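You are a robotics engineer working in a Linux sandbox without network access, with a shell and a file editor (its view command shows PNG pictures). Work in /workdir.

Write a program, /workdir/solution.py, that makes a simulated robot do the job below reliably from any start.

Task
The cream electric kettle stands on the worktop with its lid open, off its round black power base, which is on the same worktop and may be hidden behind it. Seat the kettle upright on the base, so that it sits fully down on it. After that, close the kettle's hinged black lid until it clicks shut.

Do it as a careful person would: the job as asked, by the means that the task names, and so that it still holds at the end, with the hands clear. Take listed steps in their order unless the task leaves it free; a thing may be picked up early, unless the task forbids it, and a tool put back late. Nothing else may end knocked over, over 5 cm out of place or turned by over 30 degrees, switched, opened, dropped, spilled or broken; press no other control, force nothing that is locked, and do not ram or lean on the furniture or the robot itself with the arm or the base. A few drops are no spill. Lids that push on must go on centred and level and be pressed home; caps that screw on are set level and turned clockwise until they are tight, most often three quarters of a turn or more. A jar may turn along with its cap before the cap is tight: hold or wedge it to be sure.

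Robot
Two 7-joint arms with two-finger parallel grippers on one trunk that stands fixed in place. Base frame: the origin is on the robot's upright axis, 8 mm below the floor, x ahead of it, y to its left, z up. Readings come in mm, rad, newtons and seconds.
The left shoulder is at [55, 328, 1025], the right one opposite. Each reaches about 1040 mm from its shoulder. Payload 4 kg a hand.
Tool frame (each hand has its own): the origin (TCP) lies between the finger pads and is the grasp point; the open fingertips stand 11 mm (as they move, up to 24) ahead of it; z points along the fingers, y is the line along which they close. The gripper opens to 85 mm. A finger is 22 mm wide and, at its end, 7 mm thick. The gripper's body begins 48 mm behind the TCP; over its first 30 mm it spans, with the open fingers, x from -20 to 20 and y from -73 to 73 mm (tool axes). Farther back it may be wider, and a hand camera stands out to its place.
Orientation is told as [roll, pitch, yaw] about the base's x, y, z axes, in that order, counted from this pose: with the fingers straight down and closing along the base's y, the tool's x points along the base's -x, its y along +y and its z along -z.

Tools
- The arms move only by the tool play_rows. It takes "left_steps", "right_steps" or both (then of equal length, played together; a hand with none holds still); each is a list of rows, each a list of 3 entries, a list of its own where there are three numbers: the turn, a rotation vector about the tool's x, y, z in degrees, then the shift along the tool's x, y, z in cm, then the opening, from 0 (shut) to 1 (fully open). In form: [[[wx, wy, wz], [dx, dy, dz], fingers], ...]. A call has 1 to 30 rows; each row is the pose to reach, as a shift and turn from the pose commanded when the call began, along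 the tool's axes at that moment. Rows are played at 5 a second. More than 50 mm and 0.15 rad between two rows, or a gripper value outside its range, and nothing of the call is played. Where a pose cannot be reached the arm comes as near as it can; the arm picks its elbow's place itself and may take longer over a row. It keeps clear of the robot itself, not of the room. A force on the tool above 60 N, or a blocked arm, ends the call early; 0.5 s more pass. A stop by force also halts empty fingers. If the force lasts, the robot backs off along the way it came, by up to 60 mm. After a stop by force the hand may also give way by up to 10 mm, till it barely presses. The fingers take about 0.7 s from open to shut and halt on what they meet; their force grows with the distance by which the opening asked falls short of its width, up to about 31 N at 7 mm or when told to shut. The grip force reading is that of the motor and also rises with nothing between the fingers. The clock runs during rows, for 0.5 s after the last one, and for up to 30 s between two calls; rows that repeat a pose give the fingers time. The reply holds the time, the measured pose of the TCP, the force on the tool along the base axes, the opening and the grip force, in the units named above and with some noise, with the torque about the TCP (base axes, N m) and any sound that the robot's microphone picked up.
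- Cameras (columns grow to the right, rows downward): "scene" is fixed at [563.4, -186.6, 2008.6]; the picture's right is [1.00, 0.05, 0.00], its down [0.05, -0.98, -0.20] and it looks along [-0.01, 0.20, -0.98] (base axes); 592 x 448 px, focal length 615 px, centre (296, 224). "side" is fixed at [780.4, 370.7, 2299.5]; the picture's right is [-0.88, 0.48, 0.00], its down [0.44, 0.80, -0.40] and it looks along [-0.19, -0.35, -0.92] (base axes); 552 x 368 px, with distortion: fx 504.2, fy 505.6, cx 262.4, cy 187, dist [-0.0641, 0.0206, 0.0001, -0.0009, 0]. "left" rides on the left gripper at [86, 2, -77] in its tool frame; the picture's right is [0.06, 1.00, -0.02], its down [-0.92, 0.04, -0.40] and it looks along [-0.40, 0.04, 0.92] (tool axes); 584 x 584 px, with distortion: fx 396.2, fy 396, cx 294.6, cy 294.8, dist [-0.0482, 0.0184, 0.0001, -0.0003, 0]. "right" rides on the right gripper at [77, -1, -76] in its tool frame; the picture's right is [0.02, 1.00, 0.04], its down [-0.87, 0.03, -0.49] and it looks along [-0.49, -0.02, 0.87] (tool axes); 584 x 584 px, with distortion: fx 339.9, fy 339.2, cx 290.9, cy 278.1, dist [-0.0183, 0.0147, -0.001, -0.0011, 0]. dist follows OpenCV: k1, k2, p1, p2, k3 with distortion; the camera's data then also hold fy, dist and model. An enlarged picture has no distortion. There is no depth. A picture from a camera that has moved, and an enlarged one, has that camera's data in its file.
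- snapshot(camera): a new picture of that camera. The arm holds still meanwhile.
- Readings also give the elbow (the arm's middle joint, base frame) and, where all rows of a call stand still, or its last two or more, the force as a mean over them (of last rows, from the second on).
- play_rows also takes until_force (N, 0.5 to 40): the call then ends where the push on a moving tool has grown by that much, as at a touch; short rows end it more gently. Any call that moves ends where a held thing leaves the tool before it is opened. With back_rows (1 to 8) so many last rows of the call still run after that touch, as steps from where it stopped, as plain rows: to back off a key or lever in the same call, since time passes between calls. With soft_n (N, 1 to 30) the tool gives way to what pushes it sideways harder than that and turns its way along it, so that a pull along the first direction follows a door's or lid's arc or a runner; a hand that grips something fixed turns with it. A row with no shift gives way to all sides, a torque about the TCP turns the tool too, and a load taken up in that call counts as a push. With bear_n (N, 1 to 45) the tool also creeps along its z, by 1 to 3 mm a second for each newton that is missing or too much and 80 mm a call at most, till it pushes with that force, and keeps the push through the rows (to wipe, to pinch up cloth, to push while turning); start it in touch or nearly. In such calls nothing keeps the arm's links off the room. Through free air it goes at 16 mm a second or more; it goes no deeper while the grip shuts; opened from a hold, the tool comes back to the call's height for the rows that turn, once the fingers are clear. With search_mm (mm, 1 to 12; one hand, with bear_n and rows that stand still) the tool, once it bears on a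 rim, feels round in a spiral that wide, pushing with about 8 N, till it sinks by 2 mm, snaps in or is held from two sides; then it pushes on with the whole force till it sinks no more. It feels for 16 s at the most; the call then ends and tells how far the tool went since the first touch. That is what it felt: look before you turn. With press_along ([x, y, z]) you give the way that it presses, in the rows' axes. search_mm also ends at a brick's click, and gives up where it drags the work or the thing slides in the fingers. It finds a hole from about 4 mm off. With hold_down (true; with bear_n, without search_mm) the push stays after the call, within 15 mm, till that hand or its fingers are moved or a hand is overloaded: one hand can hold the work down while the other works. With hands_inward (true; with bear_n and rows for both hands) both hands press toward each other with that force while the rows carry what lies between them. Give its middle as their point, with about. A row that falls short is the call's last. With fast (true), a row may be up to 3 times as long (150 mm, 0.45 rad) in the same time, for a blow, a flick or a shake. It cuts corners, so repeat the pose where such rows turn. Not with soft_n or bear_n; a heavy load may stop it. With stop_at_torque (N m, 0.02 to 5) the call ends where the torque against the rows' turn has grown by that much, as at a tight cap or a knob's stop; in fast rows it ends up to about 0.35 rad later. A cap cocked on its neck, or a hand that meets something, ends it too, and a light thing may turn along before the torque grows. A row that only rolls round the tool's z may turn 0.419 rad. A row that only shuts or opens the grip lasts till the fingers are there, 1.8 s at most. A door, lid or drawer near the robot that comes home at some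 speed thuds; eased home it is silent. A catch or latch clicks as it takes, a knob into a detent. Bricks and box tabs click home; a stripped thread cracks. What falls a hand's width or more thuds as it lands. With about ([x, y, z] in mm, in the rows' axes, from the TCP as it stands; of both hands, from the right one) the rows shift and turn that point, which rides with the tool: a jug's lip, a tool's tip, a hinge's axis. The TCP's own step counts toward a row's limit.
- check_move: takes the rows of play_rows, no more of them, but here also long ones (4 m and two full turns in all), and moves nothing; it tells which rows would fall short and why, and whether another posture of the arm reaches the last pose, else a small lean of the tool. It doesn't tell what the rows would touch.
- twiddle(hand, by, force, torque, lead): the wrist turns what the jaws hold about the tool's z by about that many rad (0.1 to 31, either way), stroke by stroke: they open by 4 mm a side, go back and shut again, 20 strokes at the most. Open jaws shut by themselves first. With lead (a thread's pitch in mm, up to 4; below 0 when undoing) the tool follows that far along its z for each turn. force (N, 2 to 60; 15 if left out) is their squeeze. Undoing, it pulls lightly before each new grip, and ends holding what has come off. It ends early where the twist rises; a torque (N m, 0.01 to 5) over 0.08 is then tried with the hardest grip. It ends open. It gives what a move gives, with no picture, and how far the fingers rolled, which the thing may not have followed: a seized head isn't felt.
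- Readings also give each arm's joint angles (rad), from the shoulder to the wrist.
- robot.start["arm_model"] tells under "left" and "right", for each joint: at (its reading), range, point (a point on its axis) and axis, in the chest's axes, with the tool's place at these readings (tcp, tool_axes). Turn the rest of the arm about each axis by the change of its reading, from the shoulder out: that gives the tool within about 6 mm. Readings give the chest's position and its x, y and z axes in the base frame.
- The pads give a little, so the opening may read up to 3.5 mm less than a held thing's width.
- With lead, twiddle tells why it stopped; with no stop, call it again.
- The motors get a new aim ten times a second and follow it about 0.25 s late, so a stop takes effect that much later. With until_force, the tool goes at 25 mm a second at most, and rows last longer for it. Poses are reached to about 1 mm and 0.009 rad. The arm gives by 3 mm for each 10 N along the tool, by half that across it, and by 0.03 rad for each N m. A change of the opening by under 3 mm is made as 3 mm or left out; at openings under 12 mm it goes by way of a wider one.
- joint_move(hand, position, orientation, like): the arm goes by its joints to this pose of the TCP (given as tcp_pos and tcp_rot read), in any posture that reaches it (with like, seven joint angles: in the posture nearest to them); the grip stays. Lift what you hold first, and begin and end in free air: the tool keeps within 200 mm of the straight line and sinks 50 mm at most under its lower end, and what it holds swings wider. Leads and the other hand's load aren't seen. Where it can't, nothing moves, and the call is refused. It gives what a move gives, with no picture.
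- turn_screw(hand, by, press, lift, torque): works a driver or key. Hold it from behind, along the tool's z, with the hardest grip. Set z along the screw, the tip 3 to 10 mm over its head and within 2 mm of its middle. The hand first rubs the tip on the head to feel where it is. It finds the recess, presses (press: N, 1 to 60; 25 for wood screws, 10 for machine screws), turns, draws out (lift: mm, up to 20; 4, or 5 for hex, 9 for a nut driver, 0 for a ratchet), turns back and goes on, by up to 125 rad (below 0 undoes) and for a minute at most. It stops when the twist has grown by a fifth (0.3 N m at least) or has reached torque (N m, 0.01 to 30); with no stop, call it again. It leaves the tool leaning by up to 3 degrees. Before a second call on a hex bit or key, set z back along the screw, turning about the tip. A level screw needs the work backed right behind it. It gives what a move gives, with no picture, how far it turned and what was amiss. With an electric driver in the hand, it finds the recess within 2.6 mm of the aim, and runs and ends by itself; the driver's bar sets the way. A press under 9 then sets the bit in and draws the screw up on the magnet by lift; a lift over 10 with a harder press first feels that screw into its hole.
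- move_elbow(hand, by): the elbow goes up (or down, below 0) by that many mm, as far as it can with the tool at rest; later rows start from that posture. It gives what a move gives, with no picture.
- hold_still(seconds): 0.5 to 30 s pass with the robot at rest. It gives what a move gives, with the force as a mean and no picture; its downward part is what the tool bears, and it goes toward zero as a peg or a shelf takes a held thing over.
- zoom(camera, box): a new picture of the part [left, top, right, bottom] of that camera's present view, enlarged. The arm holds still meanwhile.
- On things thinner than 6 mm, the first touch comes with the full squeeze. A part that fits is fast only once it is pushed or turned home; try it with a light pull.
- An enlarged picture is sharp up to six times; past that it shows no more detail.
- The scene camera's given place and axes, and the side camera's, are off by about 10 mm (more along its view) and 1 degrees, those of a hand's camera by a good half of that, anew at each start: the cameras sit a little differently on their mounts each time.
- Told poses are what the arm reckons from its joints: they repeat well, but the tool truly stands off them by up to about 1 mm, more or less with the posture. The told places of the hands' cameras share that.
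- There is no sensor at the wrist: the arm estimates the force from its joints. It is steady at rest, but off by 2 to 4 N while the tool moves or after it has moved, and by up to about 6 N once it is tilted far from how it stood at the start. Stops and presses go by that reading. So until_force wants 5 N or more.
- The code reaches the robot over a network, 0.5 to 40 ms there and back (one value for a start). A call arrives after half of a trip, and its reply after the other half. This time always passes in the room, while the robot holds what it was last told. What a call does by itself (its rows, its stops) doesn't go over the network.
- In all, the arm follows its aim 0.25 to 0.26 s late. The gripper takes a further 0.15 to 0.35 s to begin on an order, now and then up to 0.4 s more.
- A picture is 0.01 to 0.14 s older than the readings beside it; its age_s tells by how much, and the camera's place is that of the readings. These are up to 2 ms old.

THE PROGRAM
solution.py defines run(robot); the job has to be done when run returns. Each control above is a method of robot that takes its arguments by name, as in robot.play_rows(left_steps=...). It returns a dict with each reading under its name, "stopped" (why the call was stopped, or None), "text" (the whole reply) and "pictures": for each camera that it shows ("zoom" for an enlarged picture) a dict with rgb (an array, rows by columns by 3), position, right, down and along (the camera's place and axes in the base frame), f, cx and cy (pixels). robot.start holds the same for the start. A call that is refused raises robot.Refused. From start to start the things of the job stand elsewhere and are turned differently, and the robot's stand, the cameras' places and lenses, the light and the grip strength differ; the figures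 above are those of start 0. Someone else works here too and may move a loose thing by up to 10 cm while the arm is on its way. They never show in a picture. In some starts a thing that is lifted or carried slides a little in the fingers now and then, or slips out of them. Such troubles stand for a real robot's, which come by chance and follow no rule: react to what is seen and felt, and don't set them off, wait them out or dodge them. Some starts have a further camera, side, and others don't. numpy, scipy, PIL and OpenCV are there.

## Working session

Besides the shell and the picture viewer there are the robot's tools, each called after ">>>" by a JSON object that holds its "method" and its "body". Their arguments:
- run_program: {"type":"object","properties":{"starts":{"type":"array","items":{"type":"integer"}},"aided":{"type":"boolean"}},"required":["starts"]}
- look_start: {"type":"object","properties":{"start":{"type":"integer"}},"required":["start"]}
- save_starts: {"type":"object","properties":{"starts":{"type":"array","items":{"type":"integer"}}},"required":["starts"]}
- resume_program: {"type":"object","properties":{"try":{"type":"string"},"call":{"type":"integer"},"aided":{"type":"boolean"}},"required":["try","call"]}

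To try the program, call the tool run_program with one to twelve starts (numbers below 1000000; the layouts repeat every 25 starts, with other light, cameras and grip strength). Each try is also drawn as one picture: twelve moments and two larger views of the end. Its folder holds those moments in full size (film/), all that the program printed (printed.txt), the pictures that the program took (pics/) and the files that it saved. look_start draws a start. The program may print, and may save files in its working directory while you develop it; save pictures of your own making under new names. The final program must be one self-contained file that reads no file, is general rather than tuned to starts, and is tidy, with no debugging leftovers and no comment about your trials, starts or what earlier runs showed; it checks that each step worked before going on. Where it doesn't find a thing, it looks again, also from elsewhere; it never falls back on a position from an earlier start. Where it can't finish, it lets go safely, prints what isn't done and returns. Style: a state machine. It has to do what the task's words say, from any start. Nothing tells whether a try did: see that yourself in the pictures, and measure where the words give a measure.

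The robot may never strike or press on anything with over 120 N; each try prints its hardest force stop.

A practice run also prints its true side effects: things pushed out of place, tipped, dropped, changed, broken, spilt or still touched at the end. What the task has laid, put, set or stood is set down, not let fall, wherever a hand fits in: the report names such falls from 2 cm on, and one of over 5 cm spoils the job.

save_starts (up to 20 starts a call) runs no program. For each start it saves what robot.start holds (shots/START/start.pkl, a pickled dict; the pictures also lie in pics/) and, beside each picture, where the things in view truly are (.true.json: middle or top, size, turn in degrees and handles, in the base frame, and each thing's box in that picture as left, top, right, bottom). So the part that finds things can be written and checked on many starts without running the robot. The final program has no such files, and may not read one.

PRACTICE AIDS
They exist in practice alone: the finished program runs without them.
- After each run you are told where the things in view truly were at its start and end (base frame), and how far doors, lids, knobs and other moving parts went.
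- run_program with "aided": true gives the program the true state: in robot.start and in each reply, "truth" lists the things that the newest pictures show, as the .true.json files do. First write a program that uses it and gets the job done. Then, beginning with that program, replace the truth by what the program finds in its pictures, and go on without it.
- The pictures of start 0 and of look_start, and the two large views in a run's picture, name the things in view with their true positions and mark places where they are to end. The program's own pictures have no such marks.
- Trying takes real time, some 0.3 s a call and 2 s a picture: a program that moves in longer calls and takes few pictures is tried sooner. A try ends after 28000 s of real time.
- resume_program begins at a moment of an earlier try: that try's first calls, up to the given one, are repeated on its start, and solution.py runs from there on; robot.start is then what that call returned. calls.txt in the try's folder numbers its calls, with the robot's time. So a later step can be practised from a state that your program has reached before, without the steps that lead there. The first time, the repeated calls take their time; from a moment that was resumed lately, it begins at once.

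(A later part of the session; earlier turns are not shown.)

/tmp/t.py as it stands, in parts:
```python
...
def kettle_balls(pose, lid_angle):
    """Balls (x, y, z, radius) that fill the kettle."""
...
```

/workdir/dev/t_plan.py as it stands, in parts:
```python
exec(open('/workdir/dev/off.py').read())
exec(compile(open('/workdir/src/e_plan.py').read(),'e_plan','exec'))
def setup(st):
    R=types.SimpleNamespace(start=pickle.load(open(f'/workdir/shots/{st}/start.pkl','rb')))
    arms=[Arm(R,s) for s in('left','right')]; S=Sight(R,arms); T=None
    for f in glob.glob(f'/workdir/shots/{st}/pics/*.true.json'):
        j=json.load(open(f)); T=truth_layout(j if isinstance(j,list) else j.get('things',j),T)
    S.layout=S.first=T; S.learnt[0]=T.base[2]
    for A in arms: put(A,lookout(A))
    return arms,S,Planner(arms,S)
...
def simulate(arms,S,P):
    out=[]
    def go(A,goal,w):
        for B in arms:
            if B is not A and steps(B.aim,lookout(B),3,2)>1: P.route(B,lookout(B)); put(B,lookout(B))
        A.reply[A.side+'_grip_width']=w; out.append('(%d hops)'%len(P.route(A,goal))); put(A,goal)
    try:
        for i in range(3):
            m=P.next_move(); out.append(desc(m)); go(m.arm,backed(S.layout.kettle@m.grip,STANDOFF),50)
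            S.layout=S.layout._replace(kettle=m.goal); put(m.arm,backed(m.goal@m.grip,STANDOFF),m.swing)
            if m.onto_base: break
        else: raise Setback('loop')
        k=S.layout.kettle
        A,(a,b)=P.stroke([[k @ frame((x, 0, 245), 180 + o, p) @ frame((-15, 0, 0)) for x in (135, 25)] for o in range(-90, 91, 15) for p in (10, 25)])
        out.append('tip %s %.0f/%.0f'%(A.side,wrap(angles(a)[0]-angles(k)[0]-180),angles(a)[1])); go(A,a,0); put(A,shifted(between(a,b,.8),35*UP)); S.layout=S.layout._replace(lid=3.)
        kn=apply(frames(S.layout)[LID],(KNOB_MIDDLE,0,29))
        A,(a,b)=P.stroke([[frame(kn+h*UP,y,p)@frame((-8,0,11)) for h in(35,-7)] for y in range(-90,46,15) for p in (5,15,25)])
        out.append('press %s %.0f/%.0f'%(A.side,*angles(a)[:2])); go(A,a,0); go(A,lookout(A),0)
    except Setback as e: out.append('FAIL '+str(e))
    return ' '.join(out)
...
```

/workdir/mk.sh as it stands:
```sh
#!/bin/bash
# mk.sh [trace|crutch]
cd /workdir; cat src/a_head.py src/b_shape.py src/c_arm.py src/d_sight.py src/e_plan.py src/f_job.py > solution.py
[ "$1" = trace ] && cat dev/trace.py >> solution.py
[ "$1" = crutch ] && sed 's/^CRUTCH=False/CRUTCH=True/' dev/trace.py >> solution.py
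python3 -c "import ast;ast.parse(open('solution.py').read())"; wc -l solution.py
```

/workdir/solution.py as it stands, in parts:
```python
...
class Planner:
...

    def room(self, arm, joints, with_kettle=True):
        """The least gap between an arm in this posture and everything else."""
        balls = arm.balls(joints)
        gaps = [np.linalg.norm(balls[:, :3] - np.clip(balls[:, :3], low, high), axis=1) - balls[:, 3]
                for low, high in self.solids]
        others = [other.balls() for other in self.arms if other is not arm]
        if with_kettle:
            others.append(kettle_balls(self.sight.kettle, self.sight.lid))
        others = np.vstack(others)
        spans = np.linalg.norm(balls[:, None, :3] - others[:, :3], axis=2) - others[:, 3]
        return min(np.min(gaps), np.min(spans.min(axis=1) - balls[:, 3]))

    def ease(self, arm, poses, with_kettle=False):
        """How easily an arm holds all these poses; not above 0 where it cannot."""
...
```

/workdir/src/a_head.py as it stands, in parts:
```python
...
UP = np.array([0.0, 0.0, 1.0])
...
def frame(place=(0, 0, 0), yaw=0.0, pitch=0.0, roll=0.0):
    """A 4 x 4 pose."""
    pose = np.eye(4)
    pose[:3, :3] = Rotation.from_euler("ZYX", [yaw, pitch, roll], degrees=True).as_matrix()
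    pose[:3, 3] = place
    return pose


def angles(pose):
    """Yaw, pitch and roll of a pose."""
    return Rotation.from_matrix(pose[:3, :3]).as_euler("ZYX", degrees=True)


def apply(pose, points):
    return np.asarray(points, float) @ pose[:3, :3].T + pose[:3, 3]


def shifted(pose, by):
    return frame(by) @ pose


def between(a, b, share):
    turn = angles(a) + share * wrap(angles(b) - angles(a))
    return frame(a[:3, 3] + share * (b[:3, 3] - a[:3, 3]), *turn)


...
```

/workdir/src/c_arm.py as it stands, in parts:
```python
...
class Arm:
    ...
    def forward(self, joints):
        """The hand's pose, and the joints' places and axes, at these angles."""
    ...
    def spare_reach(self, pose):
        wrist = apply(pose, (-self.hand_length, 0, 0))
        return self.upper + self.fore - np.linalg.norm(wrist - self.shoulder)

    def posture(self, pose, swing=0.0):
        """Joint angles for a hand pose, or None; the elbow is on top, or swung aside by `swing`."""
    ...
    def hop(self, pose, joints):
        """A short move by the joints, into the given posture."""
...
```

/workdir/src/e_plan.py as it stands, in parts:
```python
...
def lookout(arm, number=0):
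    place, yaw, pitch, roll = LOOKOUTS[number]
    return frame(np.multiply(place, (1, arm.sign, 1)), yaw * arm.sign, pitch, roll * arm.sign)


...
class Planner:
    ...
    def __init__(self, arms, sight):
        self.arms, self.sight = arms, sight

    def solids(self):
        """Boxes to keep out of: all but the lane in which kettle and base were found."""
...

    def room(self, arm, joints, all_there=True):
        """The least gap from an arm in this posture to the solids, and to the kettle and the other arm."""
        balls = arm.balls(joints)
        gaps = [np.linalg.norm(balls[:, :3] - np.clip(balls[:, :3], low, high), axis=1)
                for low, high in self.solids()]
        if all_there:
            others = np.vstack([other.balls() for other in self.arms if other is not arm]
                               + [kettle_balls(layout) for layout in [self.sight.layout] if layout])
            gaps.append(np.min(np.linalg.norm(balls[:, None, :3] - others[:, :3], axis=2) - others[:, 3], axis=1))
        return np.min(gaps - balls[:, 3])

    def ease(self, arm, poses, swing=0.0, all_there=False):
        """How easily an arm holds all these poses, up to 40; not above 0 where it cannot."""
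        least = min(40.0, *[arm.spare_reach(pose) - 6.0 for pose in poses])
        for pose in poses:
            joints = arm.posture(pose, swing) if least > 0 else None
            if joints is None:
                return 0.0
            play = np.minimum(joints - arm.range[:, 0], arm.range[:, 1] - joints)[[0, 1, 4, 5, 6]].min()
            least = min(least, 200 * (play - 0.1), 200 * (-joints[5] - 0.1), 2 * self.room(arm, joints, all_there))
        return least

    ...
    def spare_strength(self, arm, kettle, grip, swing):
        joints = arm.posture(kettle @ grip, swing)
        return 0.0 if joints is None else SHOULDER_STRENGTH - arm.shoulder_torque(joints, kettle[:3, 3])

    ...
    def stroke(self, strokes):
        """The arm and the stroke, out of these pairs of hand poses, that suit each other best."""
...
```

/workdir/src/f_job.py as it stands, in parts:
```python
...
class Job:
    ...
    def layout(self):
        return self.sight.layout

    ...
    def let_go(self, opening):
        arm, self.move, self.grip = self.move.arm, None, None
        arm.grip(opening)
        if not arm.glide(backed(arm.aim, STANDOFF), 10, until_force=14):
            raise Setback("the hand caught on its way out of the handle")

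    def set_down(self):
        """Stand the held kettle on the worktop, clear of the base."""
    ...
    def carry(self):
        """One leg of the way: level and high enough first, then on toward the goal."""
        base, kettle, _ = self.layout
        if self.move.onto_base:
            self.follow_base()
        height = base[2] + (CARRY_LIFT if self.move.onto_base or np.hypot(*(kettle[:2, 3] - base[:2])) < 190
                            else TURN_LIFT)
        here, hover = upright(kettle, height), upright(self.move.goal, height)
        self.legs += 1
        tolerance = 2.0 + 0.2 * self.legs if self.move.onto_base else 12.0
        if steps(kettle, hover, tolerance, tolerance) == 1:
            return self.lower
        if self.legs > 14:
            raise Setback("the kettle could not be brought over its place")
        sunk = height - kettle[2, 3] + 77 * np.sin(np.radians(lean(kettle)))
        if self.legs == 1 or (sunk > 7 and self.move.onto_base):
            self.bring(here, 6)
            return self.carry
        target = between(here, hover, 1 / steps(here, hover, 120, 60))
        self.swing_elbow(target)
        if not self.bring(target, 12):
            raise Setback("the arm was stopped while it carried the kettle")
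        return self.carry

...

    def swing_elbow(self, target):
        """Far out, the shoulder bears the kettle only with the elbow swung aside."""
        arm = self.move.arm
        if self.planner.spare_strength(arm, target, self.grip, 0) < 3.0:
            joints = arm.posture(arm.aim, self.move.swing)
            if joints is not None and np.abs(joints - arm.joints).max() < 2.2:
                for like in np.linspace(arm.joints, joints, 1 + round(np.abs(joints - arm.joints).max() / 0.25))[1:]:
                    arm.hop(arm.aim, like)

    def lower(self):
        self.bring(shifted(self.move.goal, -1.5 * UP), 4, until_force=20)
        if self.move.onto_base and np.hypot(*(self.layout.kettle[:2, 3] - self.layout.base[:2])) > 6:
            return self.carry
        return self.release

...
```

```bash
cd /workdir && python3 - <<'E'
s=open('src/e_plan.py').read()
old=s[s.index('    def room('):s.index('    def ease(')]
new='''    def room(self, arm, joints, with_kettle=True):
        """The least gap from an arm in this posture to the solids, the waiting other arm and the kettle."""
        balls = arm.balls(joints)
        others = [waiting for other, waiting in self.waiting.items() if other is not arm]
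        if with_kettle and self.sight.layout:
            others.append(kettle_balls(self.sight.layout))
        others = np.vstack(others)
        gaps = [np.linalg.norm(balls[:, :3] - np.clip(balls[:, :3], low, high), axis=1)
                for low, high in self.solids()]
        gaps.append(np.min(np.linalg.norm(balls[:, None, :3] - others[:, :3], axis=2) - others[:, 3], axis=1))
        return np.min(gaps - balls[:, 3])

'''
s=s.replace(old,new).replace('all_there','with_kettle')
s=s.replace('''        self.arms, self.sight = arms, sight
''','''        self.arms, self.sight = arms, sight
        self.waiting = {arm: arm.balls(arm.posture(lookout(arm))) for arm in arms}
''')
open('src/e_plan.py','w').write(s)
E
cat > /tmp/d.py <<'E'
__name__='x'
exec(open('/workdir/dev/t_plan.py').read())
arms,S,P=setup(3); print(simulate(arms,S,P)); A=arms[1]
print(A.aim[:3,3],angles(A.aim),A.joints,A.spare_reach(A.aim))
kn=apply(frames(S.layout)[LID],(KNOB_MIDDLE,0,29))
B,(a,b)=P.stroke([[frame(kn+h*UP,y,p)@frame((-8,0,11)) for h in(35,-7)] for y in range(-90,46,15) for p in (5,15,25)])
print(B.side,a[:3,3],angles(a),P.room(A,A.joints),P.room(A,A.posture(a)))
for u in np.linspace(0,1,6):
    p=between(A.aim,a,u);q=A.posture(p);print(u,q,A.spare_reach(p),q is not None and P.room(A,q))
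for q in np.linspace(A.joints,A.posture(a),8): print(A.forward(q)[0][:3,3],P.room(A,q))
E
python3 /tmp/d.py
```

```text
left w14 off94 yaw75 sw0 TURN (3 hops) right w24 off70 yaw132 sw-60 (5 hops) tip right 45/10 FAIL the right arm has no free way
[ 821.8  -81.9 1095.9] [ 22.   0. -90.] [ 0.9  1.1  1.3  1.7  0.2 -1.   0.4] 232.9824105481589
left [ 920.   -44.1 1240.9] [-45.   5.   0.] 23.44473531398522 23.44473531398522
0.0 [ 0.3  0.7 -0.   1.7  0.2 -0.9  1.5] 232.98241054815895 23.45132735733108
0.2 [ 0.4  0.7 -0.   1.6 -0.4 -0.7  1.6] 201.37813667259934 24.00474687818425
0.4 [ 0.5  0.8 -0.   1.3 -1.  -0.8  1.8] 143.73523533412526 7.188901152769866
0.6000000000000001 [ 0.6  0.9 -0.   0.9 -1.4 -0.9  1.9] 66.6648447604631 -0.5489163150970953
0.8 None -22.85266269378178 False
1.0 None -118.94058054230982 FalseTraceback (most recent call last):
  File "/tmp/d.py", line 10, in <module>
    for q in np.linspace(A.joints,A.posture(a),8): print(A.forward(q)[0][:3,3],P.room(A,q))
             ~~~~~~~~~~~^^^^^^^^^^^^^^^^^^^^^^^^^
    delta = np.subtract(stop, start, dtype=type(dt))
TypeError: unsupported operand type(s) for -: 'NoneType' and 'float'
```

```bash
cd /workdir && cat > /tmp/d.py <<'E'
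__name__='x'
exec(open('/workdir/dev/t_plan.py').read())
arms,S,P=setup(3); print(simulate(arms,S,P)); A=arms[1]; k=S.layout.kettle
B,(a,b)=P.stroke([[k @ frame((x, 0, 245), 180 + o, p) @ frame((-15, 0, 0)) for x in (135, 25)] for o in range(-90, 91, 15) for p in (10, 25)])
print(B.side,a[:3,3],angles(a),P.room(A,A.joints),P.room(A,A.posture(a)))
for p in [between(A.aim,shifted(A.aim,120*UP),u) for u in (0,.5,1)]+[between(shifted(A.aim,120*UP),a,u) for u in np.linspace(0,1,6)]+[between(A.aim,a,u) for u in np.linspace(0,1,6)]:
    q=A.posture(p);print(p[:3,3],q,round(A.spare_reach(p)),q is not None and (round(P.room(A,q)),round(P.room(A,q,False))))
E
python3 /tmp/d.py
```

```text
left w14 off94 yaw75 sw0 TURN (3 hops) right w24 off70 yaw132 sw-60 (5 hops) tip right 45/10 FAIL the right arm has no free way
right [ 872.9   -6.9 1164.5] [-3. 10. -0.] 23.44473531398522 41.1278918556968
[ 821.8  -81.9 1095.9] [ 0.3  0.7 -0.   1.7  0.2 -0.9  1.5] 233 (23, 23)
[ 821.8  -81.9 1155.9] [ 0.3  0.6 -0.   1.6  0.2 -0.7  1.4] 221 (23, 23)
[ 821.8  -81.9 1215.9] [ 0.3  0.6 -0.   1.6  0.2 -0.6  1.4] 203 (23, 23)
[ 821.8  -81.9 1215.9] [ 0.3  0.6 -0.   1.6  0.2 -0.6  1.4] 203 (23, 23)
[ 832.   -66.9 1205.6] [ 0.3  0.6  0.   1.5 -0.1 -0.5  1.3] 190 (42, 56)
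[ 842.2  -51.9 1195.3] [ 0.4  0.6 -0.   1.4 -0.5 -0.5  1.4] 172 (38, 92)
[ 852.5  -36.9 1185.1] [ 0.5  0.7  0.   1.3 -0.9 -0.5  1.4] 149 (36, 127)
[ 862.7  -21.9 1174.8] [ 0.5  0.7  0.   1.2 -1.2 -0.5  1.4] 122 (40, 119)
[ 872.9   -6.9 1164.5] [ 0.6  0.8 -0.   1.  -1.5 -0.6  1.3] 91 (41, 100)
[ 821.8  -81.9 1095.9] [ 0.3  0.7 -0.   1.7  0.2 -0.9  1.5] 233 (23, 23)
[ 832.   -66.9 1109.6] [ 0.3  0.7 -0.   1.6 -0.1 -0.7  1.3] 216 (40, 56)
[ 842.2  -51.9 1123.3] [ 0.4  0.7 -0.   1.5 -0.4 -0.6  1.2] 192 (32, 92)
[ 852.5  -36.9 1137.1] [ 0.5  0.7 -0.   1.4 -0.7 -0.6  1.2] 163 (29, 115)
[ 862.7  -21.9 1150.8] [ 0.5  0.8  0.   1.2 -1.1 -0.6  1.3] 129 (35, 105)
[ 872.9   -6.9 1164.5] [ 0.6  0.8 -0.   1.  -1.5 -0.6  1.3] 91 (41, 100)
```

```bash
cd /workdir && python3 - <<'E'
s=open('src/c_arm.py').read().rstrip('\n')
s+='''

    def swing(self, angle):
        """Swing the elbow to this angle with the hand at rest, unless the wrist would have to flip."""
        goal = self.posture(self.aim, angle)
        change = np.inf if goal is None else np.abs(goal - self.joints).max()
        if change < 2.4:
            for joints in np.linspace(self.joints, goal, 1 + round(change / 0.25))[1:]:
                self.hop(self.aim, joints)


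'''
open('src/c_arm.py','w').write(s)
s=open('src/f_job.py').read()
s=s.replace(s[s.index('    def swing_elbow('):s.index('    def lower(')],'')
s=s.replace('''        self.swing_elbow(target)
''','''        # Far out, the shoulder bears the kettle only with the elbow swung aside.
        if self.planner.spare_strength(self.move.arm, target, self.grip, 0) < 3.0:
            self.move.arm.swing(self.move.swing)
''')
s=s.replace('''way out of the handle")
''','''way out of the handle")
        arm.swing(0)
''')
open('src/f_job.py','w').write(s)
s=open('dev/t_plan.py').read()
s=s.replace('STANDOFF),m.swing)','STANDOFF),0)')
open('dev/t_plan.py','w').write(s)
E
export OMP_NUM_THREADS=1; python3 dev/t_plan.py 1 2 3 9 13; ./mk.sh crutch
```

```text
1 left w20 off94 yaw105 sw60 (3 hops) tip left 60/10 (4 hops) press left -15/5 (1 hops) (4 hops) 1s
2 left w33 off82 yaw114 sw60 (3 hops) tip left 60/10 (4 hops) press left 0/5 (1 hops) (4 hops) 1s
3 left w14 off94 yaw75 sw0 TURN (3 hops) right w24 off70 yaw132 sw-60 (5 hops) tip right 45/10 (3 hops) press right 0/5 (1 hops) (6 hops) 2s
9 left w18 off105 yaw75 sw0 TURN (3 hops) right w36 off70 yaw132 sw-25 (5 hops) tip right 60/10 (3 hops) press right 0/5 (1 hops) (6 hops) 3s
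13 left w32 off94 yaw114 sw25 (6 hops) tip left 60/10 (4 hops) press left 0/5 (1 hops) (4 hops) 1s
1153 solution.py
```

>>> {"method": "run_program", "body": {"starts": [0,1,2,4], "aided": true}}

```text
start 0: the program ran to its end; ended at 326 s after 194 calls; force stops 0; side effects: none; picture: runs/010_start0/film.png
truly, at the start (base frame, mm): kettle middle [597.0, -11.0, 1016.0], turned 153.0 degrees; kettle base top [841.0, -25.0, 935.0], turned -2.0 degrees; kettle lid middle [577.0, -2.0, 1174.0], turned to 82.0 degrees (shut 0.0, open 82.0); towel warmer door middle [657.0, -429.0, 1117.0], turned to 0.0 degrees (shut 0.0, open 110.0); sponge middle [597.0, 221.0, 934.0]; kettle switch middle [619.0, 86.0, 940.0], turned to 0.0 degrees (shut 0.0, open 14.0)
truly, at the end (base frame, mm): kettle middle [847.0, 1.0, 1032.0], turned 114.0 degrees; kettle base top [860.0, -27.0, 935.0], turned -2.0 degrees; kettle lid middle [858.0, -25.0, 1133.0], turned to -0.0 degrees (shut 0.0, open 82.0); towel warmer door middle [657.0, -429.0, 1117.0], turned to 0.0 degrees (shut 0.0, open 110.0); sponge middle [597.0, 221.0, 934.0]; dish cloth middle [813.0, -434.0, 1259.0], its own corners [[683.0, -294.0, 1259.0], [673.0, -554.0, 1259.0], [935.0, -568.0, 1259.0], [946.0, -308.0, 1261.0]], 100% lying open
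truly, parts that move: kettle lid turns from 0 (shut) to 82 (open) degrees: 82 at the start, -0 to 82 on the way, -0 at the end; towel warmer door turns from 0 (shut) to 110 (open) degrees: 0 at the start, 0 to 0 on the way, 0 at the end; kettle switch turns from 0 (shut) to 14 (open) degrees: 0 at the start, 0 to 0 on the way, 0 at the end; soap dispenser pump slides from 0 (shut) to 13 (open) mm: -0 at the start, -0 to -0 on the way, -0 at the end
2.4, 38.4, 1136.7] F [-0.4, -1.2, -11.0] w 25.5 31.0 [ 0.9  0.7  0.1  1.6 -1.3 -1.1 -0.8]    
  look 19 True x1 [(188, 249), (238, 411), (136, 167)] 1.1s ERR base [-1.4 -0.4  1.4] ket [-2.   1.1  0.9] yaw 0.9 lean 0.1/1 lid 1.1/2.9
CARRY
    play left 274.4 [818.8, 52.2, 1136.3] F [0.0, -2.5, -9.4] w 25.5 30.4 [ 0.7  0.8  0.1  1.5 -0.9 -0.8 -0.9]    
  look 20 True x1 [(185, 227), (256, 319), (130, 163)] 1.1s ERR base [-2.4 -0.2  1.4] ket [-2.2  2.1  1.7] yaw 1.3 lean 0.3/1 lid 0.8/2.9
CARRY
LOWER
    play left 277.4 [818.9, 51.5, 1116.0] F [0.2, -1.2, -6.6] w 25.5 31.2 [ 0.7  0.8  0.1  1.5 -0.9 -0.9 -1. ]    
  look 21 True x1 [(186, 231), (266, 335), (126, 167)] 1.2s ERR base [-2.3 -0.3  1.5] ket [-1.3  1.3  2.5] yaw 1.2 lean 0.6/1 lid 1.1/2.9
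RELEASE
    play left 281.1 [818.8, 50.8, 1114.0] F [1.6, -1.7, 0.1] w 50.0 0.1 [ 0.7  0.8  0.1  1.5 -0.9 -0.9 -1. ]    
    play left 285.9 [719.4, 42.8, 1113.9] F [0.9, -1.9, -0.7] w 50.0 0.1 [ 0.8  0.7  0.1  1.8 -1.  -1.1 -1. ]    
  look 22 True x1 [(206, 256), (528, 648), (137, 192)] 1.1s ERR base [-2.4 -0.2  1.5] ket [-1.1  0.1  2.4] yaw 0.9 lean 0.8/0 lid 0.4/2.9
PRESS_LID
    play left 289.0 [719.4, 42.9, 1114.0] F [0.9, -1.9, -0.6] w 0.0 23.2 [ 0.8  0.7  0.1  1.8 -1.  -1.1 -1. ]    
  look 23 True x1 [(222, 260), (449, 555), (148, 211)] 1.1s ERR base [-2.3 -0.5  1.5] ket [-1.2 -0.3  3.1] yaw 1.1 lean 0.8/0 lid 0.8/2.9
  look 24 True x1 [(208, 247), (395, 508), (149, 205)] 1.0s ERR base [-2.3 -0.7  1.5] ket [-0.9 -0.8  2.1] yaw 0.9 lean 1.0/0 lid 1.5/2.9
  look 25 True x1 [(188, 221), (388, 487), (136, 177)] 1.0s ERR base [-2.2 -1.   1.4] ket [-0.8 -1.   1.7] yaw 0.8 lean 1.0/0 lid 1.5/2.9
  look 26 True x1 [(169, 211), (310, 391), (75, 83)] 1.0s ERR base [-2.3 -1.   1.4] ket [-0.9 -1.   2. ] yaw 1.1 lean 1.0/0 lid 1.4/2.9
    play left 306.3 [858.0, -40.6, 1176.4] F [-1.8, -0.7, 4.7] w 0.0 21.1 [ 0.7  0.9  0.   1.  -1.3 -0.7  1.1]    
    play left 309.2 [858.4, -41.7, 1173.3] F [2.5, -3.1, 9.9] w 0.0 21.1 [ 0.7  0.9  0.   1.1 -1.3 -0.7  1.1]  click  heard: click
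    play left 310.7 [857.8, -39.4, 1203.5] F [0.1, -1.2, -1.4] w 0.0 22.9 [ 0.6  0.8  0.   1.  -1.4 -0.7  1.3]    
  look 27 True x1 [(166, 210), (306, 385), (82, 89)] 1.0s ERR base [-2.2 -1.   1.4] ket [-1.  -0.9  2.2] yaw 1.1 lean 0.9/0 lid -1.3/-0.0
FINISH
  look 28 True x1 [(279, 319), (540, 668), (145, 192)] 1.1s ERR base [-2.3 -0.9  0. ] ket [-1.3 -0.8  2.8] yaw 0.8 lean 0.9/0 lid -2.0/-0.0
The kettle is seated on its base.
The lid is shut.

start 1: the program ran to its end; ended at 210 s after 128 calls; force stops 0; side effects: none; picture: runs/010_start1/film.png
truly, at the start (base frame, mm): kettle middle [575.0, -102.0, 1016.0], turned -10.0 degrees; kettle base top [828.0, -154.0, 935.0], turned -7.0 degrees; kettle lid middle [597.0, -105.0, 1174.0], turned to 82.0 degrees (shut 0.0, open 82.0); kettle switch middle [581.0, -201.0, 940.0], turned to 0.0 degrees (shut 0.0, open 14.0); towel warmer door middle [610.0, -541.0, 1117.0], turned to 0.0 degrees (shut 0.0, open 110.0); sponge middle [577.0, 108.0, 934.0]
truly, at the end (base frame, mm): kettle middle [820.0, -129.0, 1032.0], turned 106.0 degrees; kettle base top [828.0, -154.0, 935.0], turned -6.0 degrees; kettle lid middle [827.0, -156.0, 1136.0], turned to 2.9 degrees (shut 0.0, open 82.0); kettle base middle [828.0, -154.0, 929.0], turned -96.0 degrees; kettle switch middle [906.0, -80.0, 956.0], turned to 0.0 degrees (shut 0.0, open 14.0); sponge middle [577.0, 108.0, 934.0]; kettle base cord middle [983.0, -77.0, 942.0]; soap dispenser pump middle [990.0, 60.0, 1076.0], slid to -0.0 (shut 0.0, open 13.0); kettle base plug middle [1058.0, -57.0, 1068.0], turned -97.0 degrees; soap dispenser middle [993.0, 51.0, 986.0], turned -69.0 degrees; towel warmer door middle [610.0,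 -541.0, 1117.0], turned to 0.0 degrees (shut 0.0, open 110.0); towel warmer plug middle [1030.0, -306.0, 1068.0], turned -97.0 degrees; towel warmer cord middle [972.0, -324.0, 947.0]; dish cloth middle [766.0, -559.0, 1259.0], its own corners [[649.0, -408.0, 1259.0], [616.0, -666.0, 1259.0], [876.0, -703.0, 1259.0], [909.0, -445.0, 1261.0]], 100% lying open
truly, parts that move: kettle lid turns from 0 (shut) to 82 (open) degrees: 82 at the start, 2.9 to 82 on the way, 2.9 at the end; kettle switch turns from 0 (shut) to 14 (open) degrees: 0 at the start, 0 to 0 on the way, 0 at the end; towel warmer door turns from 0 (shut) to 110 (open) degrees: 0 at the start, 0 to 0 on the way, 0 at the end; soap dispenser pump slides from 0 (shut) to 13 (open) mm: -0 at the start, -0 to -0 on the way, -0 at the end
 -7.1] w 27.1 29.9 [ 1.1  1.4  1.8  0.6 -0.3  0.9 -2.8]    
  look 13 True x1 [(120, 139), (237, 313), (119, 161)] 1.1s ERR base [-1.  -0.1  0.8] ket [-4.3 21.2 -5.1] yaw 1.5 lean 12.0/13 lid 1.6/2.9
CARRY
LOWER
    play left 188.8 [804.8, -80.2, 1125.2] F [0.5, 2.2, 2.1] w 26.9 29.8 [ 1.1  1.5  1.8  0.6 -0.3  0.9 -2.9]    
  look 14 True x1 [(110, 129), (206, 266), (124, 165)] 1.1s ERR base [-1.1 -0.3 -0.2] ket [-0.8  6.4 -1.6] yaw 1.0 lean 3.9/5 lid 1.0/2.9
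CARRY
    play left 191.9 [805.1, -80.5, 1137.6] F [2.2, 1.0, -9.4] w 26.9 29.4 [ 1.1  1.4  1.8  0.6 -0.3  0.9 -2.8]    
  look 15 True x1 [(111, 130), (211, 281), (133, 164)] 1.0s ERR base [-1.2 -0.4  0.8] ket [-0.5 12.5 -3.5] yaw 1.6 lean 7.0/8 lid 1.8/2.9
CARRY
    play left 193.8 [803.9, -76.2, 1141.4] F [-0.2, 1.0, -9.4] w 26.9 29.8 [ 1.2  1.4  1.8  0.7 -0.3  0.9 -2.8]    
  look 16 True x1 [(119, 136), (216, 283), (127, 165)] 1.0s ERR base [-1.2 -0.3  0.7] ket [ 0.3 12.6 -3.9] yaw 1.6 lean 6.8/8 lid 1.7/2.9
CARRY
LOWER
    play left 196.9 [803.4, -73.5, 1120.9] F [0.0, 4.0, 1.4] w 26.9 30.0 [ 1.2  1.5  1.8  0.7 -0.3  0.8 -2.9]    
  look 17 True x1 [(121, 134), (228, 276), (127, 168)] 1.0s ERR base [-1.  -0.3 -0.3] ket [ 0.2  4.4 -0.9] yaw 1.0 lean 2.5/3 lid 1.5/2.9
RELEASE
    play left 201.3 [803.5, -75.9, 1116.9] F [1.5, 0.5, 2.8] w 49.9 0.1 [ 1.2  1.5  1.8  0.7 -0.3  0.8 -2.9]    
    play left 206.1 [710.1, -110.0, 1116.5] F [0.0, 0.6, 0.5] w 49.9 0.1 [ 1.4  1.5  1.8  0.9 -0.3  0.8 -2.8]    
  look 18 True x1 [(106, 131), (378, 504), (127, 192)] 1.0s ERR base [-1.  -0.5  0.6] ket [-0.4 -0.8  1. ] yaw 0.3 lean 1.0/0 lid 0.7/2.9
APPROACH
  PLAN 39.6 right offset 82 from [ 828.7 -159.3  934. ] 106 to [ 828.  -154.   933.5] 132 swing 0 0.8s
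    play right 209.7 [430.1, -269.9, 1290.6] F [-1.2, 1.3, -0.4] w 50.4 0.0 [-0.7 -0.3  0.   1.9  1.9 -1.4 -1.5]    
Setback in approach: the left arm has no free way
RECOVER
Setback in recover: the left arm has no free way
RECOVER
Setback in recover: the left arm has no free way
RECOVER
Setback in recover: the left arm has no free way
RECOVER
Setback in recover: the left arm has no free way
RECOVER
Setback in recover: the left arm has no free way
RECOVER
Setback in recover: the left arm has no free way
GIVE_UP
Setback in give_up: the left arm has no free way
GIVE_UP
Setback in give_up: the left arm has no free way
GIVE_UP
Setback in give_up: the left arm has no free way
Not done: the kettle is not seated on its base.
Not done: the lid has not clicked shut.

start 2: the program ran to its end; ended at 244 s after 140 calls; force stops 0; side effects: none; picture: runs/010_start2/film.png
truly, at the start (base frame, mm): kettle middle [649.0, 4.0, 1012.0], turned 9.0 degrees; kettle base top [943.0, 23.0, 930.0], turned -59.0 degrees; kettle lid middle [671.0, 7.0, 1170.0], turned to 82.0 degrees (shut 0.0, open 82.0); sponge middle [517.0, 217.0, 930.0]; towel warmer door middle [704.0, -411.0, 1113.0], turned to 0.0 degrees (shut 0.0, open 110.0); kettle switch middle [687.0, -88.0, 936.0], turned to -0.0 degrees (shut 0.0, open 14.0)
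truly, at the end (base frame, mm): kettle middle [933.0, 49.0, 1028.0], turned 114.0 degrees; kettle base top [943.0, 23.0, 930.0], turned -59.0 degrees; kettle lid middle [944.0, 23.0, 1128.0], turned to -0.0 degrees (shut 0.0, open 82.0); towel warmer door middle [704.0, -411.0, 1113.0], turned to 0.0 degrees (shut 0.0, open 110.0); sponge middle [517.0, 217.0, 930.0]; dish cloth middle [860.0, -399.0, 1254.0], its own corners [[716.0, -274.0, 1255.0], [733.0, -534.0, 1255.0], [995.0, -520.0, 1255.0], [978.0, -261.0, 1257.0]], 100% lying open
truly, parts that move: kettle lid turns from 0 (shut) to 82 (open) degrees: 82 at the start, -0 to 82 on the way, -0 at the end; towel warmer door turns from 0 (shut) to 110 (open) degrees: 0 at the start, 0 to 0 on the way, 0 at the end; kettle switch turns from 0 (shut) to 14 (open) degrees: -0 at the start, -0 to -0 on the way, 0 at the end; tap spout turns from 0 (shut) to 60 (open) degrees: 0 at the start, 0 to 0 on the way, 0 at the end; soap dispenser pump slides from 0 (shut) to 12 (open) mm: -0 at the start, -0 to -0 on the way, -0 at the end; tap lever turns from 0 (shut) to 40 (open) degrees: 0 at the start, 0 to 0 on the way, 0 at the end
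2.1 0.6] ket [-1.4 -4.1  3.7] yaw -0.1 lean 3.2/4 lid 82.9/82.0
CARRY
    play left 178.7 [905.0, 103.0, 1126.8] F [0.6, -0.6, -8.3] w 23.6 39.2 [ 1.   1.4  1.6  1.1 -0.3  0.2 -2.6]    
  look 10 True x1 [(152, 184), (220, 265), (155, 227)] 1.0s ERR base [-0.3  2.2  0.7] ket [ 2.9 -2.   2.7] yaw 0.4 lean 3.1/3 lid 81.5/81.9
CARRY
LOWER
    play left 181.7 [905.1, 104.1, 1107.6] F [0.5, -1.0, -2.9] w 23.6 38.5 [ 1.   1.4  1.6  1.1 -0.3  0.2 -2.7]    
  look 11 True x1 [(153, 180), (241, 277), (149, 221)] 1.0s ERR base [-0.2  2.   0.7] ket [ 4.4 -3.1  3.6] yaw 0.2 lean 4.0/4 lid 81.6/81.9
RELEASE
    play left 185.3 [905.5, 104.2, 1106.6] F [0.4, 0.5, -0.6] w 49.9 0.0 [ 1.   1.4  1.6  1.1 -0.3  0.2 -2.7]    
    play left 190.1 [809.4, 76.4, 1104.3] F [0.0, 0.9, -0.5] w 49.9 0.0 [ 1.3  1.4  1.6  1.4 -0.3  0.1 -2.6]    
  look 12 True x1 [(211, 239), (472, 620), (107, 180)] 1.0s ERR base [-0.5  2.4  0.7] ket [-0.1  1.8  1.3] yaw 0.4 lean 0.6/0 lid 1.3/2.9
PRESS_LID
    play left 204.4 [809.2, 76.3, 1104.0] F [0.3, -0.4, -0.2] w 0.0 31.5 [ 0.6  0.9  0.   1.4 -1.1 -1.1 -0.8]    
  look 13 True x1 [(210, 239), (421, 520), (131, 206)] 1.0s ERR base [-0.4  2.   0.7] ket [-0.   1.2  2.1] yaw 0.5 lean 0.8/0 lid 0.4/2.9
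  look 14 True x1 [(200, 233), (384, 473), (135, 191)] 1.0s ERR base [-0.5  1.7  0.6] ket [0.2 1.4 1.1] yaw 0.2 lean 0.7/0 lid 1.3/2.9
  look 15 True x1 [(166, 194), (301, 381), (122, 166)] 1.0s ERR base [-0.4  1.4  0.6] ket [0.2 1.  0.9] yaw 0.2 lean 0.6/0 lid 1.3/2.9
  look 16 True x1 [(173, 194), (254, 317), (50, 72)] 0.9s ERR base [-0.5  1.5  0.6] ket [0.1 0.7 1.2] yaw 0.5 lean 0.8/0 lid 1.6/2.9
    play left 221.2 [945.2, 7.1, 1171.6] F [1.7, -0.1, 4.3] w 0.0 29.2 [ 0.5  1.   0.   0.8 -1.4 -0.5  1.3]    
    play left 224.1 [945.2, 7.2, 1170.4] F [2.2, -1.4, 10.0] w 0.0 29.2 [ 0.5  1.   0.   0.8 -1.4 -0.5  1.3]    : [[1.0, 0.0, 0.0003], [0.0, 1.0, 0.0001], [-0.0003, -0.0001, 1.0]]
    play left 227.0 [945.1, 6.1, 1167.9] F [2.9, -2.3, 15.9] w 0.0 29.1 [ 0.5  1.   0.   0.8 -1.3 -0.5  1.2]  click  heard: click
    play left 228.5 [945.0, 9.1, 1188.4] F [0.5, -0.1, -0.6] w 0.0 31.6 [ 0.5  1.  -0.   0.7 -1.5 -0.5  1.4]    
  look 17 True x1 [(174, 193), (247, 300), (43, 60)] 1.0s ERR base [-0.6  1.4  0.7] ket [0.3 1.1 1. ] yaw 0.2 lean 0.8/0 lid -1.6/-0.0
FINISH
  look 18 True x1 [(275, 306), (519, 668), (122, 185)] 0.9s ERR base [-0.9  1.2  0.4] ket [-0.4  0.9  1.6] yaw 0.1 lean 0.7/0 lid -2.4/-0.0
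The kettle is seated on its base.
The lid is shut.

start 4: the program ran to its end; ended at 247 s after 151 calls; force stops 0; side effects: none; picture: runs/010_start4/film.png
truly, at the start (base frame, mm): kettle middle [581.0, 1.0, 1001.0], turned -165.0 degrees; kettle base top [846.0, -22.0, 919.0], turned 1.0 degrees; kettle lid middle [560.0, -6.0, 1159.0], turned to 82.0 degrees (shut 0.0, open 82.0); sponge middle [541.0, 171.0, 919.0]; towel warmer door middle [680.0, -434.0, 1102.0], turned to 0.0 degrees (shut 0.0, open 110.0); kettle switch middle [533.0, 88.0, 925.0], turned to 0.0 degrees (shut 0.0, open 14.0)
truly, at the end (base frame, mm): kettle middle [820.0, -40.0, 1017.0], turned -147.0 degrees; kettle base top [846.0, -22.0, 919.0], turned 1.0 degrees; kettle lid middle [843.0, -25.0, 1118.0], turned to -0.0 degrees (shut 0.0, open 82.0); towel warmer door middle [680.0, -434.0, 1102.0], turned to 0.0 degrees (shut 0.0, open 110.0); sponge middle [541.0, 171.0, 919.0]; dish cloth middle [837.0, -432.0, 1244.0], its own corners [[701.0, -298.0, 1244.0], [701.0, -558.0, 1244.0], [964.0, -561.0, 1244.0], [964.0, -301.0, 1246.0]], 100% lying open
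truly, parts that move: kettle lid turns from 0 (shut) to 82 (open) degrees: 82 at the start, -0 to 82 on the way, -0 at the end; towel warmer door turns from 0 (shut) to 110 (open) degrees: 0 at the start, 0 to 0 on the way, 0 at the end; kettle switch turns from 0 (shut) to 14 (open) degrees: 0 at the start, 0 to 0 on the way, 0 at the end; tap spout turns from 0 (shut) to 60 (open) degrees: 0 at the start, 0 to 0 on the way, 0 at the end; soap dispenser pump slides from 0 (shut) to 13 (open) mm: -0 at the start, -0 to -0 on the way, -0 at the end
3.0, 5.3, 2.0] w 49.6 0.2 [ 0.3  0.8 -0.   1.5  0.7 -0.9  1.1]    
    play left 197.4 [703.1, 8.9, 1097.0] F [-1.8, 4.5, 1.2] w 49.6 0.2 [ 0.2  0.7  0.   1.8  0.8 -1.1  1.2]    
  look 14 True x1 [(164, 209), (461, 592), (214, 301)] 1.0s ERR base [-2.5 -0.1  1.4] ket [-2.8  0.5  1. ] yaw 0.2 lean 0.1/0 lid 82.3/81.9
TIP_LID
    play left 200.3 [703.1, 8.9, 1097.1] F [-1.9, 4.6, 1.2] w 0.0 32.1 [ 0.2  0.7  0.   1.8  0.8 -1.1  1.2]    
  look 15 True x1 [(198, 242), (470, 608), (222, 317)] 1.0s ERR base [-1.9  0.2  1.4] ket [-2.2  0.7  1.2] yaw 0.3 lean 0.1/0 lid 81.9/81.9
  look 16 True x1 [(153, 200), (403, 523), (222, 316)] 1.0s ERR base [-1.9  0.4  1.4] ket [-2.2  0.8  1.2] yaw 0.3 lean 0.1/0 lid 82.3/81.9
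  look 17 True x1 [(174, 222), (397, 510), (221, 315)] 1.0s ERR base [-2.   0.7  1.4] ket [-2.3  1.1  1.5] yaw 0.3 lean 0.1/0 lid 82.2/81.9
  look 18 True x1 [(147, 192), (331, 455), (194, 278)] 1.0s ERR base [-1.9  0.5  1.4] ket [-2.2  1.   1.5] yaw 0.3 lean 0.1/0 lid 82.3/81.9
    play left 218.1 [811.6, -29.7, 1167.0] F [-4.0, 1.7, 0.3] w 0.0 31.7 [ 0.3  0.6 -0.2  1.4 -0.1 -0.3  0.2]    
    play left 220.3 [793.4, -41.7, 1201.7] F [-2.0, 3.7, -0.1] w 0.0 32.2 [ 0.4  0.6 -0.1  1.4 -0.2 -0.2  0.2]    
  look 19 True x1 [(151, 196), (276, 380), (107, 145)] 1.0s ERR base [-1.9  0.4  1.5] ket [-2.   1.2  1.9] yaw 0.4 lean 0.5/0 lid 1.4/2.9
PRESS_LID
    play left 222.5 [793.5, -41.7, 1201.7] F [-1.9, 3.7, -0.1] w 0.0 32.3 [ 0.4  0.6 -0.1  1.4 -0.2 -0.2  0.2]    
  look 20 True x1 [(163, 200), (283, 380), (81, 87)] 1.0s ERR base [-2.1  0.5  1.5] ket [-2.2  1.4  2.9] yaw 0.1 lean 0.8/0 lid 1.1/2.9
    play left 229.8 [851.7, -11.9, 1160.8] F [-2.1, 4.0, 5.3] w 0.0 29.9 [ 0.4  0.7  0.   1.3  0.4 -0.5 -0.4]    
    play left 232.7 [851.8, -11.3, 1159.9] F [-1.6, 3.8, 10.1] w 0.0 30.4 [ 0.4  0.7  0.   1.3  0.4 -0.5 -0.4]    : [[1.0, 0.0, 0.0002], [0.0, 1.0, 0.0], [-0.0002, 0.0, 1.0]]
    play left 235.6 [852.4, -11.0, 1157.2] F [-1.4, 4.7, 15.8] w 0.0 29.9 [ 0.4  0.7  0.   1.4  0.4 -0.5 -0.4]  click  heard: click
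    play left 237.8 [850.7, -12.4, 1177.0] F [-2.8, 3.4, -0.4] w 0.0 31.8 [ 0.3  0.7 -0.   1.3  0.5 -0.4 -0.4]    
  look 21 True x1 [(153, 195), (285, 378), (93, 102)] 1.0s ERR base [-2.1  0.7  1.5] ket [-2.1  1.6  1.9] yaw 0.3 lean 0.6/0 lid -1.3/-0.0
FINISH
  look 22 True x1 [(224, 278), (509, 652), (149, 182)] 1.0s ERR base [-2.1  0.5  1.1] ket [-1.9  1.5  2.3] yaw 0.5 lean 0.6/0 lid -1.8/-0.0
The kettle is seated on its base.
The lid is shut.
```

```bash
cd /workdir && cat > lg.sh <<'E'
#!/bin/bash
# compact log: lg.sh RUN [from] [to]
sed -n "/^${2:-APPROACH}/,/^${3:-FINISH}/p" /workdir/runs/$1/printed.txt | sed -E 's/ +/ /g; s/\[\(.*\)\] [0-9.]+s//; s/play //; s/\[ /[/g; s/ \]/]/g; s/stopped in row ([0-9]+) \([a-z ]+\): (.{30}).*/STOP\1 \2/; s/: \[\[.*//' | grep -v '^CARRY$' | cut -c1-${W:-170}
E
chmod +x lg.sh; for s in 0 1 2; do echo == $s; ./lg.sh 010_start$s GRASP RELEASE | sed -E 's/ERR base.*yaw [-0-9.]+//' | paste -sd' ' | sed -E 's/ (left|right) /\n\1 /g' | head -22; done
```

```text
== 0
GRASP 
right 164.3 [525.6, -30.7, 1097.2] F [1.5, -1.7, 4.7] w 50.0 0.0 [-0. 0.5 -0.1 2.2 1.2 -1.4 1.2]   look 8 True x1   lean 0.0/0 lid 82.5/82.0 
right 167.6 [543.7, 11.3, 1097.1] F [1.3, -0.6, 3.0] w 50.0 0.0 [0.1 0.6 -0.1 2.1 1.1 -1.3 1.2]   look 9 True x1   lean 0.0/0 lid 0.4/82.0 
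right 170.2 [543.7, 10.8, 1096.5] F [1.2, -0.7, 3.4] w 25.9 31.3 [0.1 0.6 -0.1 2.1 1.1 -1.3 1.2]  
right 172.3 [544.2, 10.1, 1133.3] F [2.9, -0.9, -5.8] w 25.5 30.3 [0.1 0.5 -0.1 2.1 1.1 -1.2 1.1]   look 10 True x1   lean 2.7/2 lid 83.6/81.8 
right 176.7 [664.8, 29.4, 1137.1] F [1.7, 1.3, -4.1] w 29.2 30.9 [0.2 0.6 -0.1 1.9 0.8 -1. 1.2]   look 11 True x1   lean 14.5/16 lid 0.8/2.9 Setback in carry: the kettle slid too far in the hand RECOVER 
right 178.8 [664.5, 29.8, 1146.5] F [2.3, -0.2, -3.3] w 28.9 30.8 [0.2 0.6 -0.1 1.9 0.8 -1. 1.1]  
right 181.2 [590.3, 24.0, 1146.1] F [2.3, -1.1, -4.9] w 28.9 30.3 [0.2 0.4 -0.1 2.1 0.7 -1. 1.3]  
right 183.9 [590.5, 23.9, 1109.0] F [0.4, 0.5, 5.3] w 26.6 30.5 [0.2 0.5 -0.1 2.1 0.7 -1.1 1.4]  
right 187.1 [591.8, 22.6, 1106.5] F [1.9, 0.4, 4.5] w 50.0 0.0 [0.2 0.5 -0.1 2.1 0.7 -1.1 1.3]  
right 191.9 [529.3, -55.5, 1107.0] F [2.8, 0.7, 5.2] w 50.0 0.0 [0. 0.4 -0.1 2.4 0.8 -1.3 1.4]   look 12 True x2   lean 0.3/0 lid 2.6/2.9 APPROACH  PLAN 37.0
left offset 70 from [654.3 -37.3 918.] 135 to [860. -27. 934.9] 114 swing 0 0.8s 
left 220.4 [429.8, 269.7, 1290.1] F [0.8, -2.4, -1.3] w 50.3 0.0 [-0.7 -0.3 0. 1.9 1.9 -1.4 -1.5]   look 13 True x1   lean 0.7/0 lid 2.1/2.9  look 14 True x1   lean 0.4/0 lid 2.2/2.9  look 15 True x1   lean 0.4/0 lid 3.0/2.9 GRASP 
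left 243.3 [546.5, 3.8, 1096.9] F [-0.9, -2.0, -1.1] w 50.3 0.2 [1.2 0.8 0. 1.6 -1.6 -1.6 -0.8]   look 16 True x1   lean 0.5/0 lid 1.5/2.9 
left 246.7 [587.9, 23.4, 1097.2] F [-0.9, -0.6, -1.4] w 50.3 0.1 [1.1 0.8 0.1 1.6 -1.5 -1.5 -0.8]   look 17 False x2   lean 0.6/0 lid 2.4/2.9 
left 264.2 [587.7, 22.9, 1097.6] F [-0.7, -0.9, 1.0] w 25.5 31.0 [1.1 0.8 0.1 1.6 -1.5 -1.5 -0.8]  
left 266.4 [587.9, 22.7, 1133.6] F [-0.7, -1.1, -10.7] w 25.5 31.0 [1.1 0.7 0.1 1.6 -1.5 -1.5 -0.7]   look 18 True x1   lean 0.4/1 lid 2.1/2.9 
left 270.7 [702.4, 38.4, 1136.7] F [-0.4, -1.2, -11.0] w 25.5 31.0 [0.9 0.7 0.1 1.6 -1.3 -1.1 -0.8]   look 19 True x1   lean 0.1/1 lid 1.1/2.9 
left 274.4 [818.8, 52.2, 1136.3] F [0.0, -2.5, -9.4] w 25.5 30.4 [0.7 0.8 0.1 1.5 -0.9 -0.8 -0.9]   look 20 True x1   lean 0.3/1 lid 0.8/2.9 LOWER 
left 277.4 [818.9, 51.5, 1116.0] F [0.2, -1.2, -6.6] w 25.5 31.2 [0.7 0.8 0.1 1.5 -0.9 -0.9 -1.]   look 21 True x1   lean 0.6/1 lid 1.1/2.9 RELEASE
== 1
GRASP 
left 154.4 [628.4, -136.5, 1097.0] F [-1.5, 2.1, -1.0] w 50.4 0.1 [0.2 1. -0. 1.1 1.5 -1.4 -2.6]   look 6 True x1   lean 0.0/0 lid -3.3/81.9 
left 157.8 [623.2, -181.3, 1096.7] F [-0.5, 1.1, -1.2] w 50.4 0.0 [0.3 1. -0. 1. 1.5 -1.4 -2.6]   look 7 True x1   lean 0.0/0 lid -3.3/81.9 
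left 160.3 [622.9, -181.2, 1096.9] F [-2.2, -1.0, 0.0] w 25.7 30.5 [0.3 1. -0. 1. 1.5 -1.4 -2.6]  
left 162.4 [624.0, -181.4, 1133.6] F [-1.5, 1.0, -10.3] w 27.6 29.5 [0.3 1. -0. 1. 1.5 -1.4 -2.7]   look 8 True x1   lean 8.5/9 lid -2.6/81.5 
left 164.5 [623.9, -181.1, 1142.9] F [0.1, -0.5, -11.7] w 27.6 30.4 [0.3 1. -0. 1. 1.5 -1.4 -2.7]   look 9 True x1   lean 8.2/8 lid -2.4/81.5 
left 168.1 [707.6, -124.7, 1139.9] F [-1.0, -0.9, -11.8] w 27.6 29.6 [0.4 0.7 -0. 1.5 0.9 -0.9 -2.2]   look 10 True x1   lean 12.0/13 lid 3.8/2.9 
left 171.9 [761.0, -87.7, 1147.5] F [-1.1, -1.5, -10.3] w 27.1 29.8 [0.9 0.7 0.4 1.6 -0.4 -0.6 -1.5]   look 11 True x1   lean 11.7/12 lid 1.8/2.9 
left 183.8 [802.0, -80.5, 1145.9] F [-0.3, 0.8, -7.9] w 27.1 30.0 [1.2 1.4 1.8 0.7 -0.3 0.8 -2.8]   look 12 True x1   lean 12.2/13 lid 1.5/2.9 
left 185.8 [805.6, -80.2, 1146.0] F [-0.4, 0.7, -7.1] w 27.1 29.9 [1.1 1.4 1.8 0.6 -0.3 0.9 -2.8]   look 13 True x1   lean 12.0/13 lid 1.6/2.9 LOWER 
left 188.8 [804.8, -80.2, 1125.2] F [0.5, 2.2, 2.1] w 26.9 29.8 [1.1 1.5 1.8 0.6 -0.3 0.9 -2.9]   look 14 True x1   lean 3.9/5 lid 1.0/2.9 
left 191.9 [805.1, -80.5, 1137.6] F [2.2, 1.0, -9.4] w 26.9 29.4 [1.1 1.4 1.8 0.6 -0.3 0.9 -2.8]   look 15 True x1   lean 7.0/8 lid 1.8/2.9 
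left 193.8 [803.9, -76.2, 1141.4] F [-0.2, 1.0, -9.4] w 26.9 29.8 [1.2 1.4 1.8 0.7 -0.3 0.9 -2.8]   look 16 True x1   lean 6.8/8 lid 1.7/2.9 LOWER 
left 196.9 [803.4, -73.5, 1120.9] F [0.0, 4.0, 1.4] w 26.9 30.0 [1.2 1.5 1.8 0.7 -0.3 0.8 -2.9]   look 17 True x1   lean 2.5/3 lid 1.5/2.9 RELEASE
== 2
GRASP 
left 150.6 [703.9, 62.8, 1093.0] F [-1.0, 2.5, 0.0] w 50.4 0.1 [-0.1 1. -0. 1. 1.6 -1.6 -2.7]   look 5 True x1   lean 0.0/0 lid -2.5/82.0 
left 154.0 [704.3, 17.7, 1093.1] F [-0.1, 1.8, 0.5] w 50.4 0.1 [-0. 1. -0. 1. 1.6 -1.5 -2.6]   look 6 True x1   lean 0.0/0 lid -2.6/82.0 
left 156.7 [704.4, 18.1, 1092.9] F [-0.7, 2.4, 1.0] w 25.2 38.7 [-0. 1. -0. 1. 1.6 -1.5 -2.6]  
left 158.8 [705.3, 18.3, 1129.9] F [-0.7, 1.3, -7.0] w 25.2 38.6 [-0. 1. -0. 1. 1.6 -1.5 -2.7]   look 7 True x1   lean 0.3/0 lid 82.6/81.8 
left 163.2 [786.4, 72.2, 1131.2] F [0.1, 0.1, -7.7] w 25.2 38.6 [0. 0.8 -0. 1.4 1.2 -1.1 -2.4]   look 8 True x1   lean 0.6/1 lid 83.0/81.8 
left 167.3 [846.6, 103.8, 1128.5] F [-0.2, -0.8, -9.1] w 23.6 38.9 [0.3 0.7 0.1 1.6 0.1 -0.7 -1.8]   look 9 True x1   lean 3.2/4 lid 82.9/82.0 
left 178.7 [905.0, 103.0, 1126.8] F [0.6, -0.6, -8.3] w 23.6 39.2 [1. 1.4 1.6 1.1 -0.3 0.2 -2.6]   look 10 True x1   lean 3.1/3 lid 81.5/81.9 LOWER 
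left 181.7 [905.1, 104.1, 1107.6] F [0.5, -1.0, -2.9] w 23.6 38.5 [1. 1.4 1.6 1.1 -0.3 0.2 -2.7]   look 11 True x1   lean 4.0/4 lid 81.6/81.9 RELEASE
```

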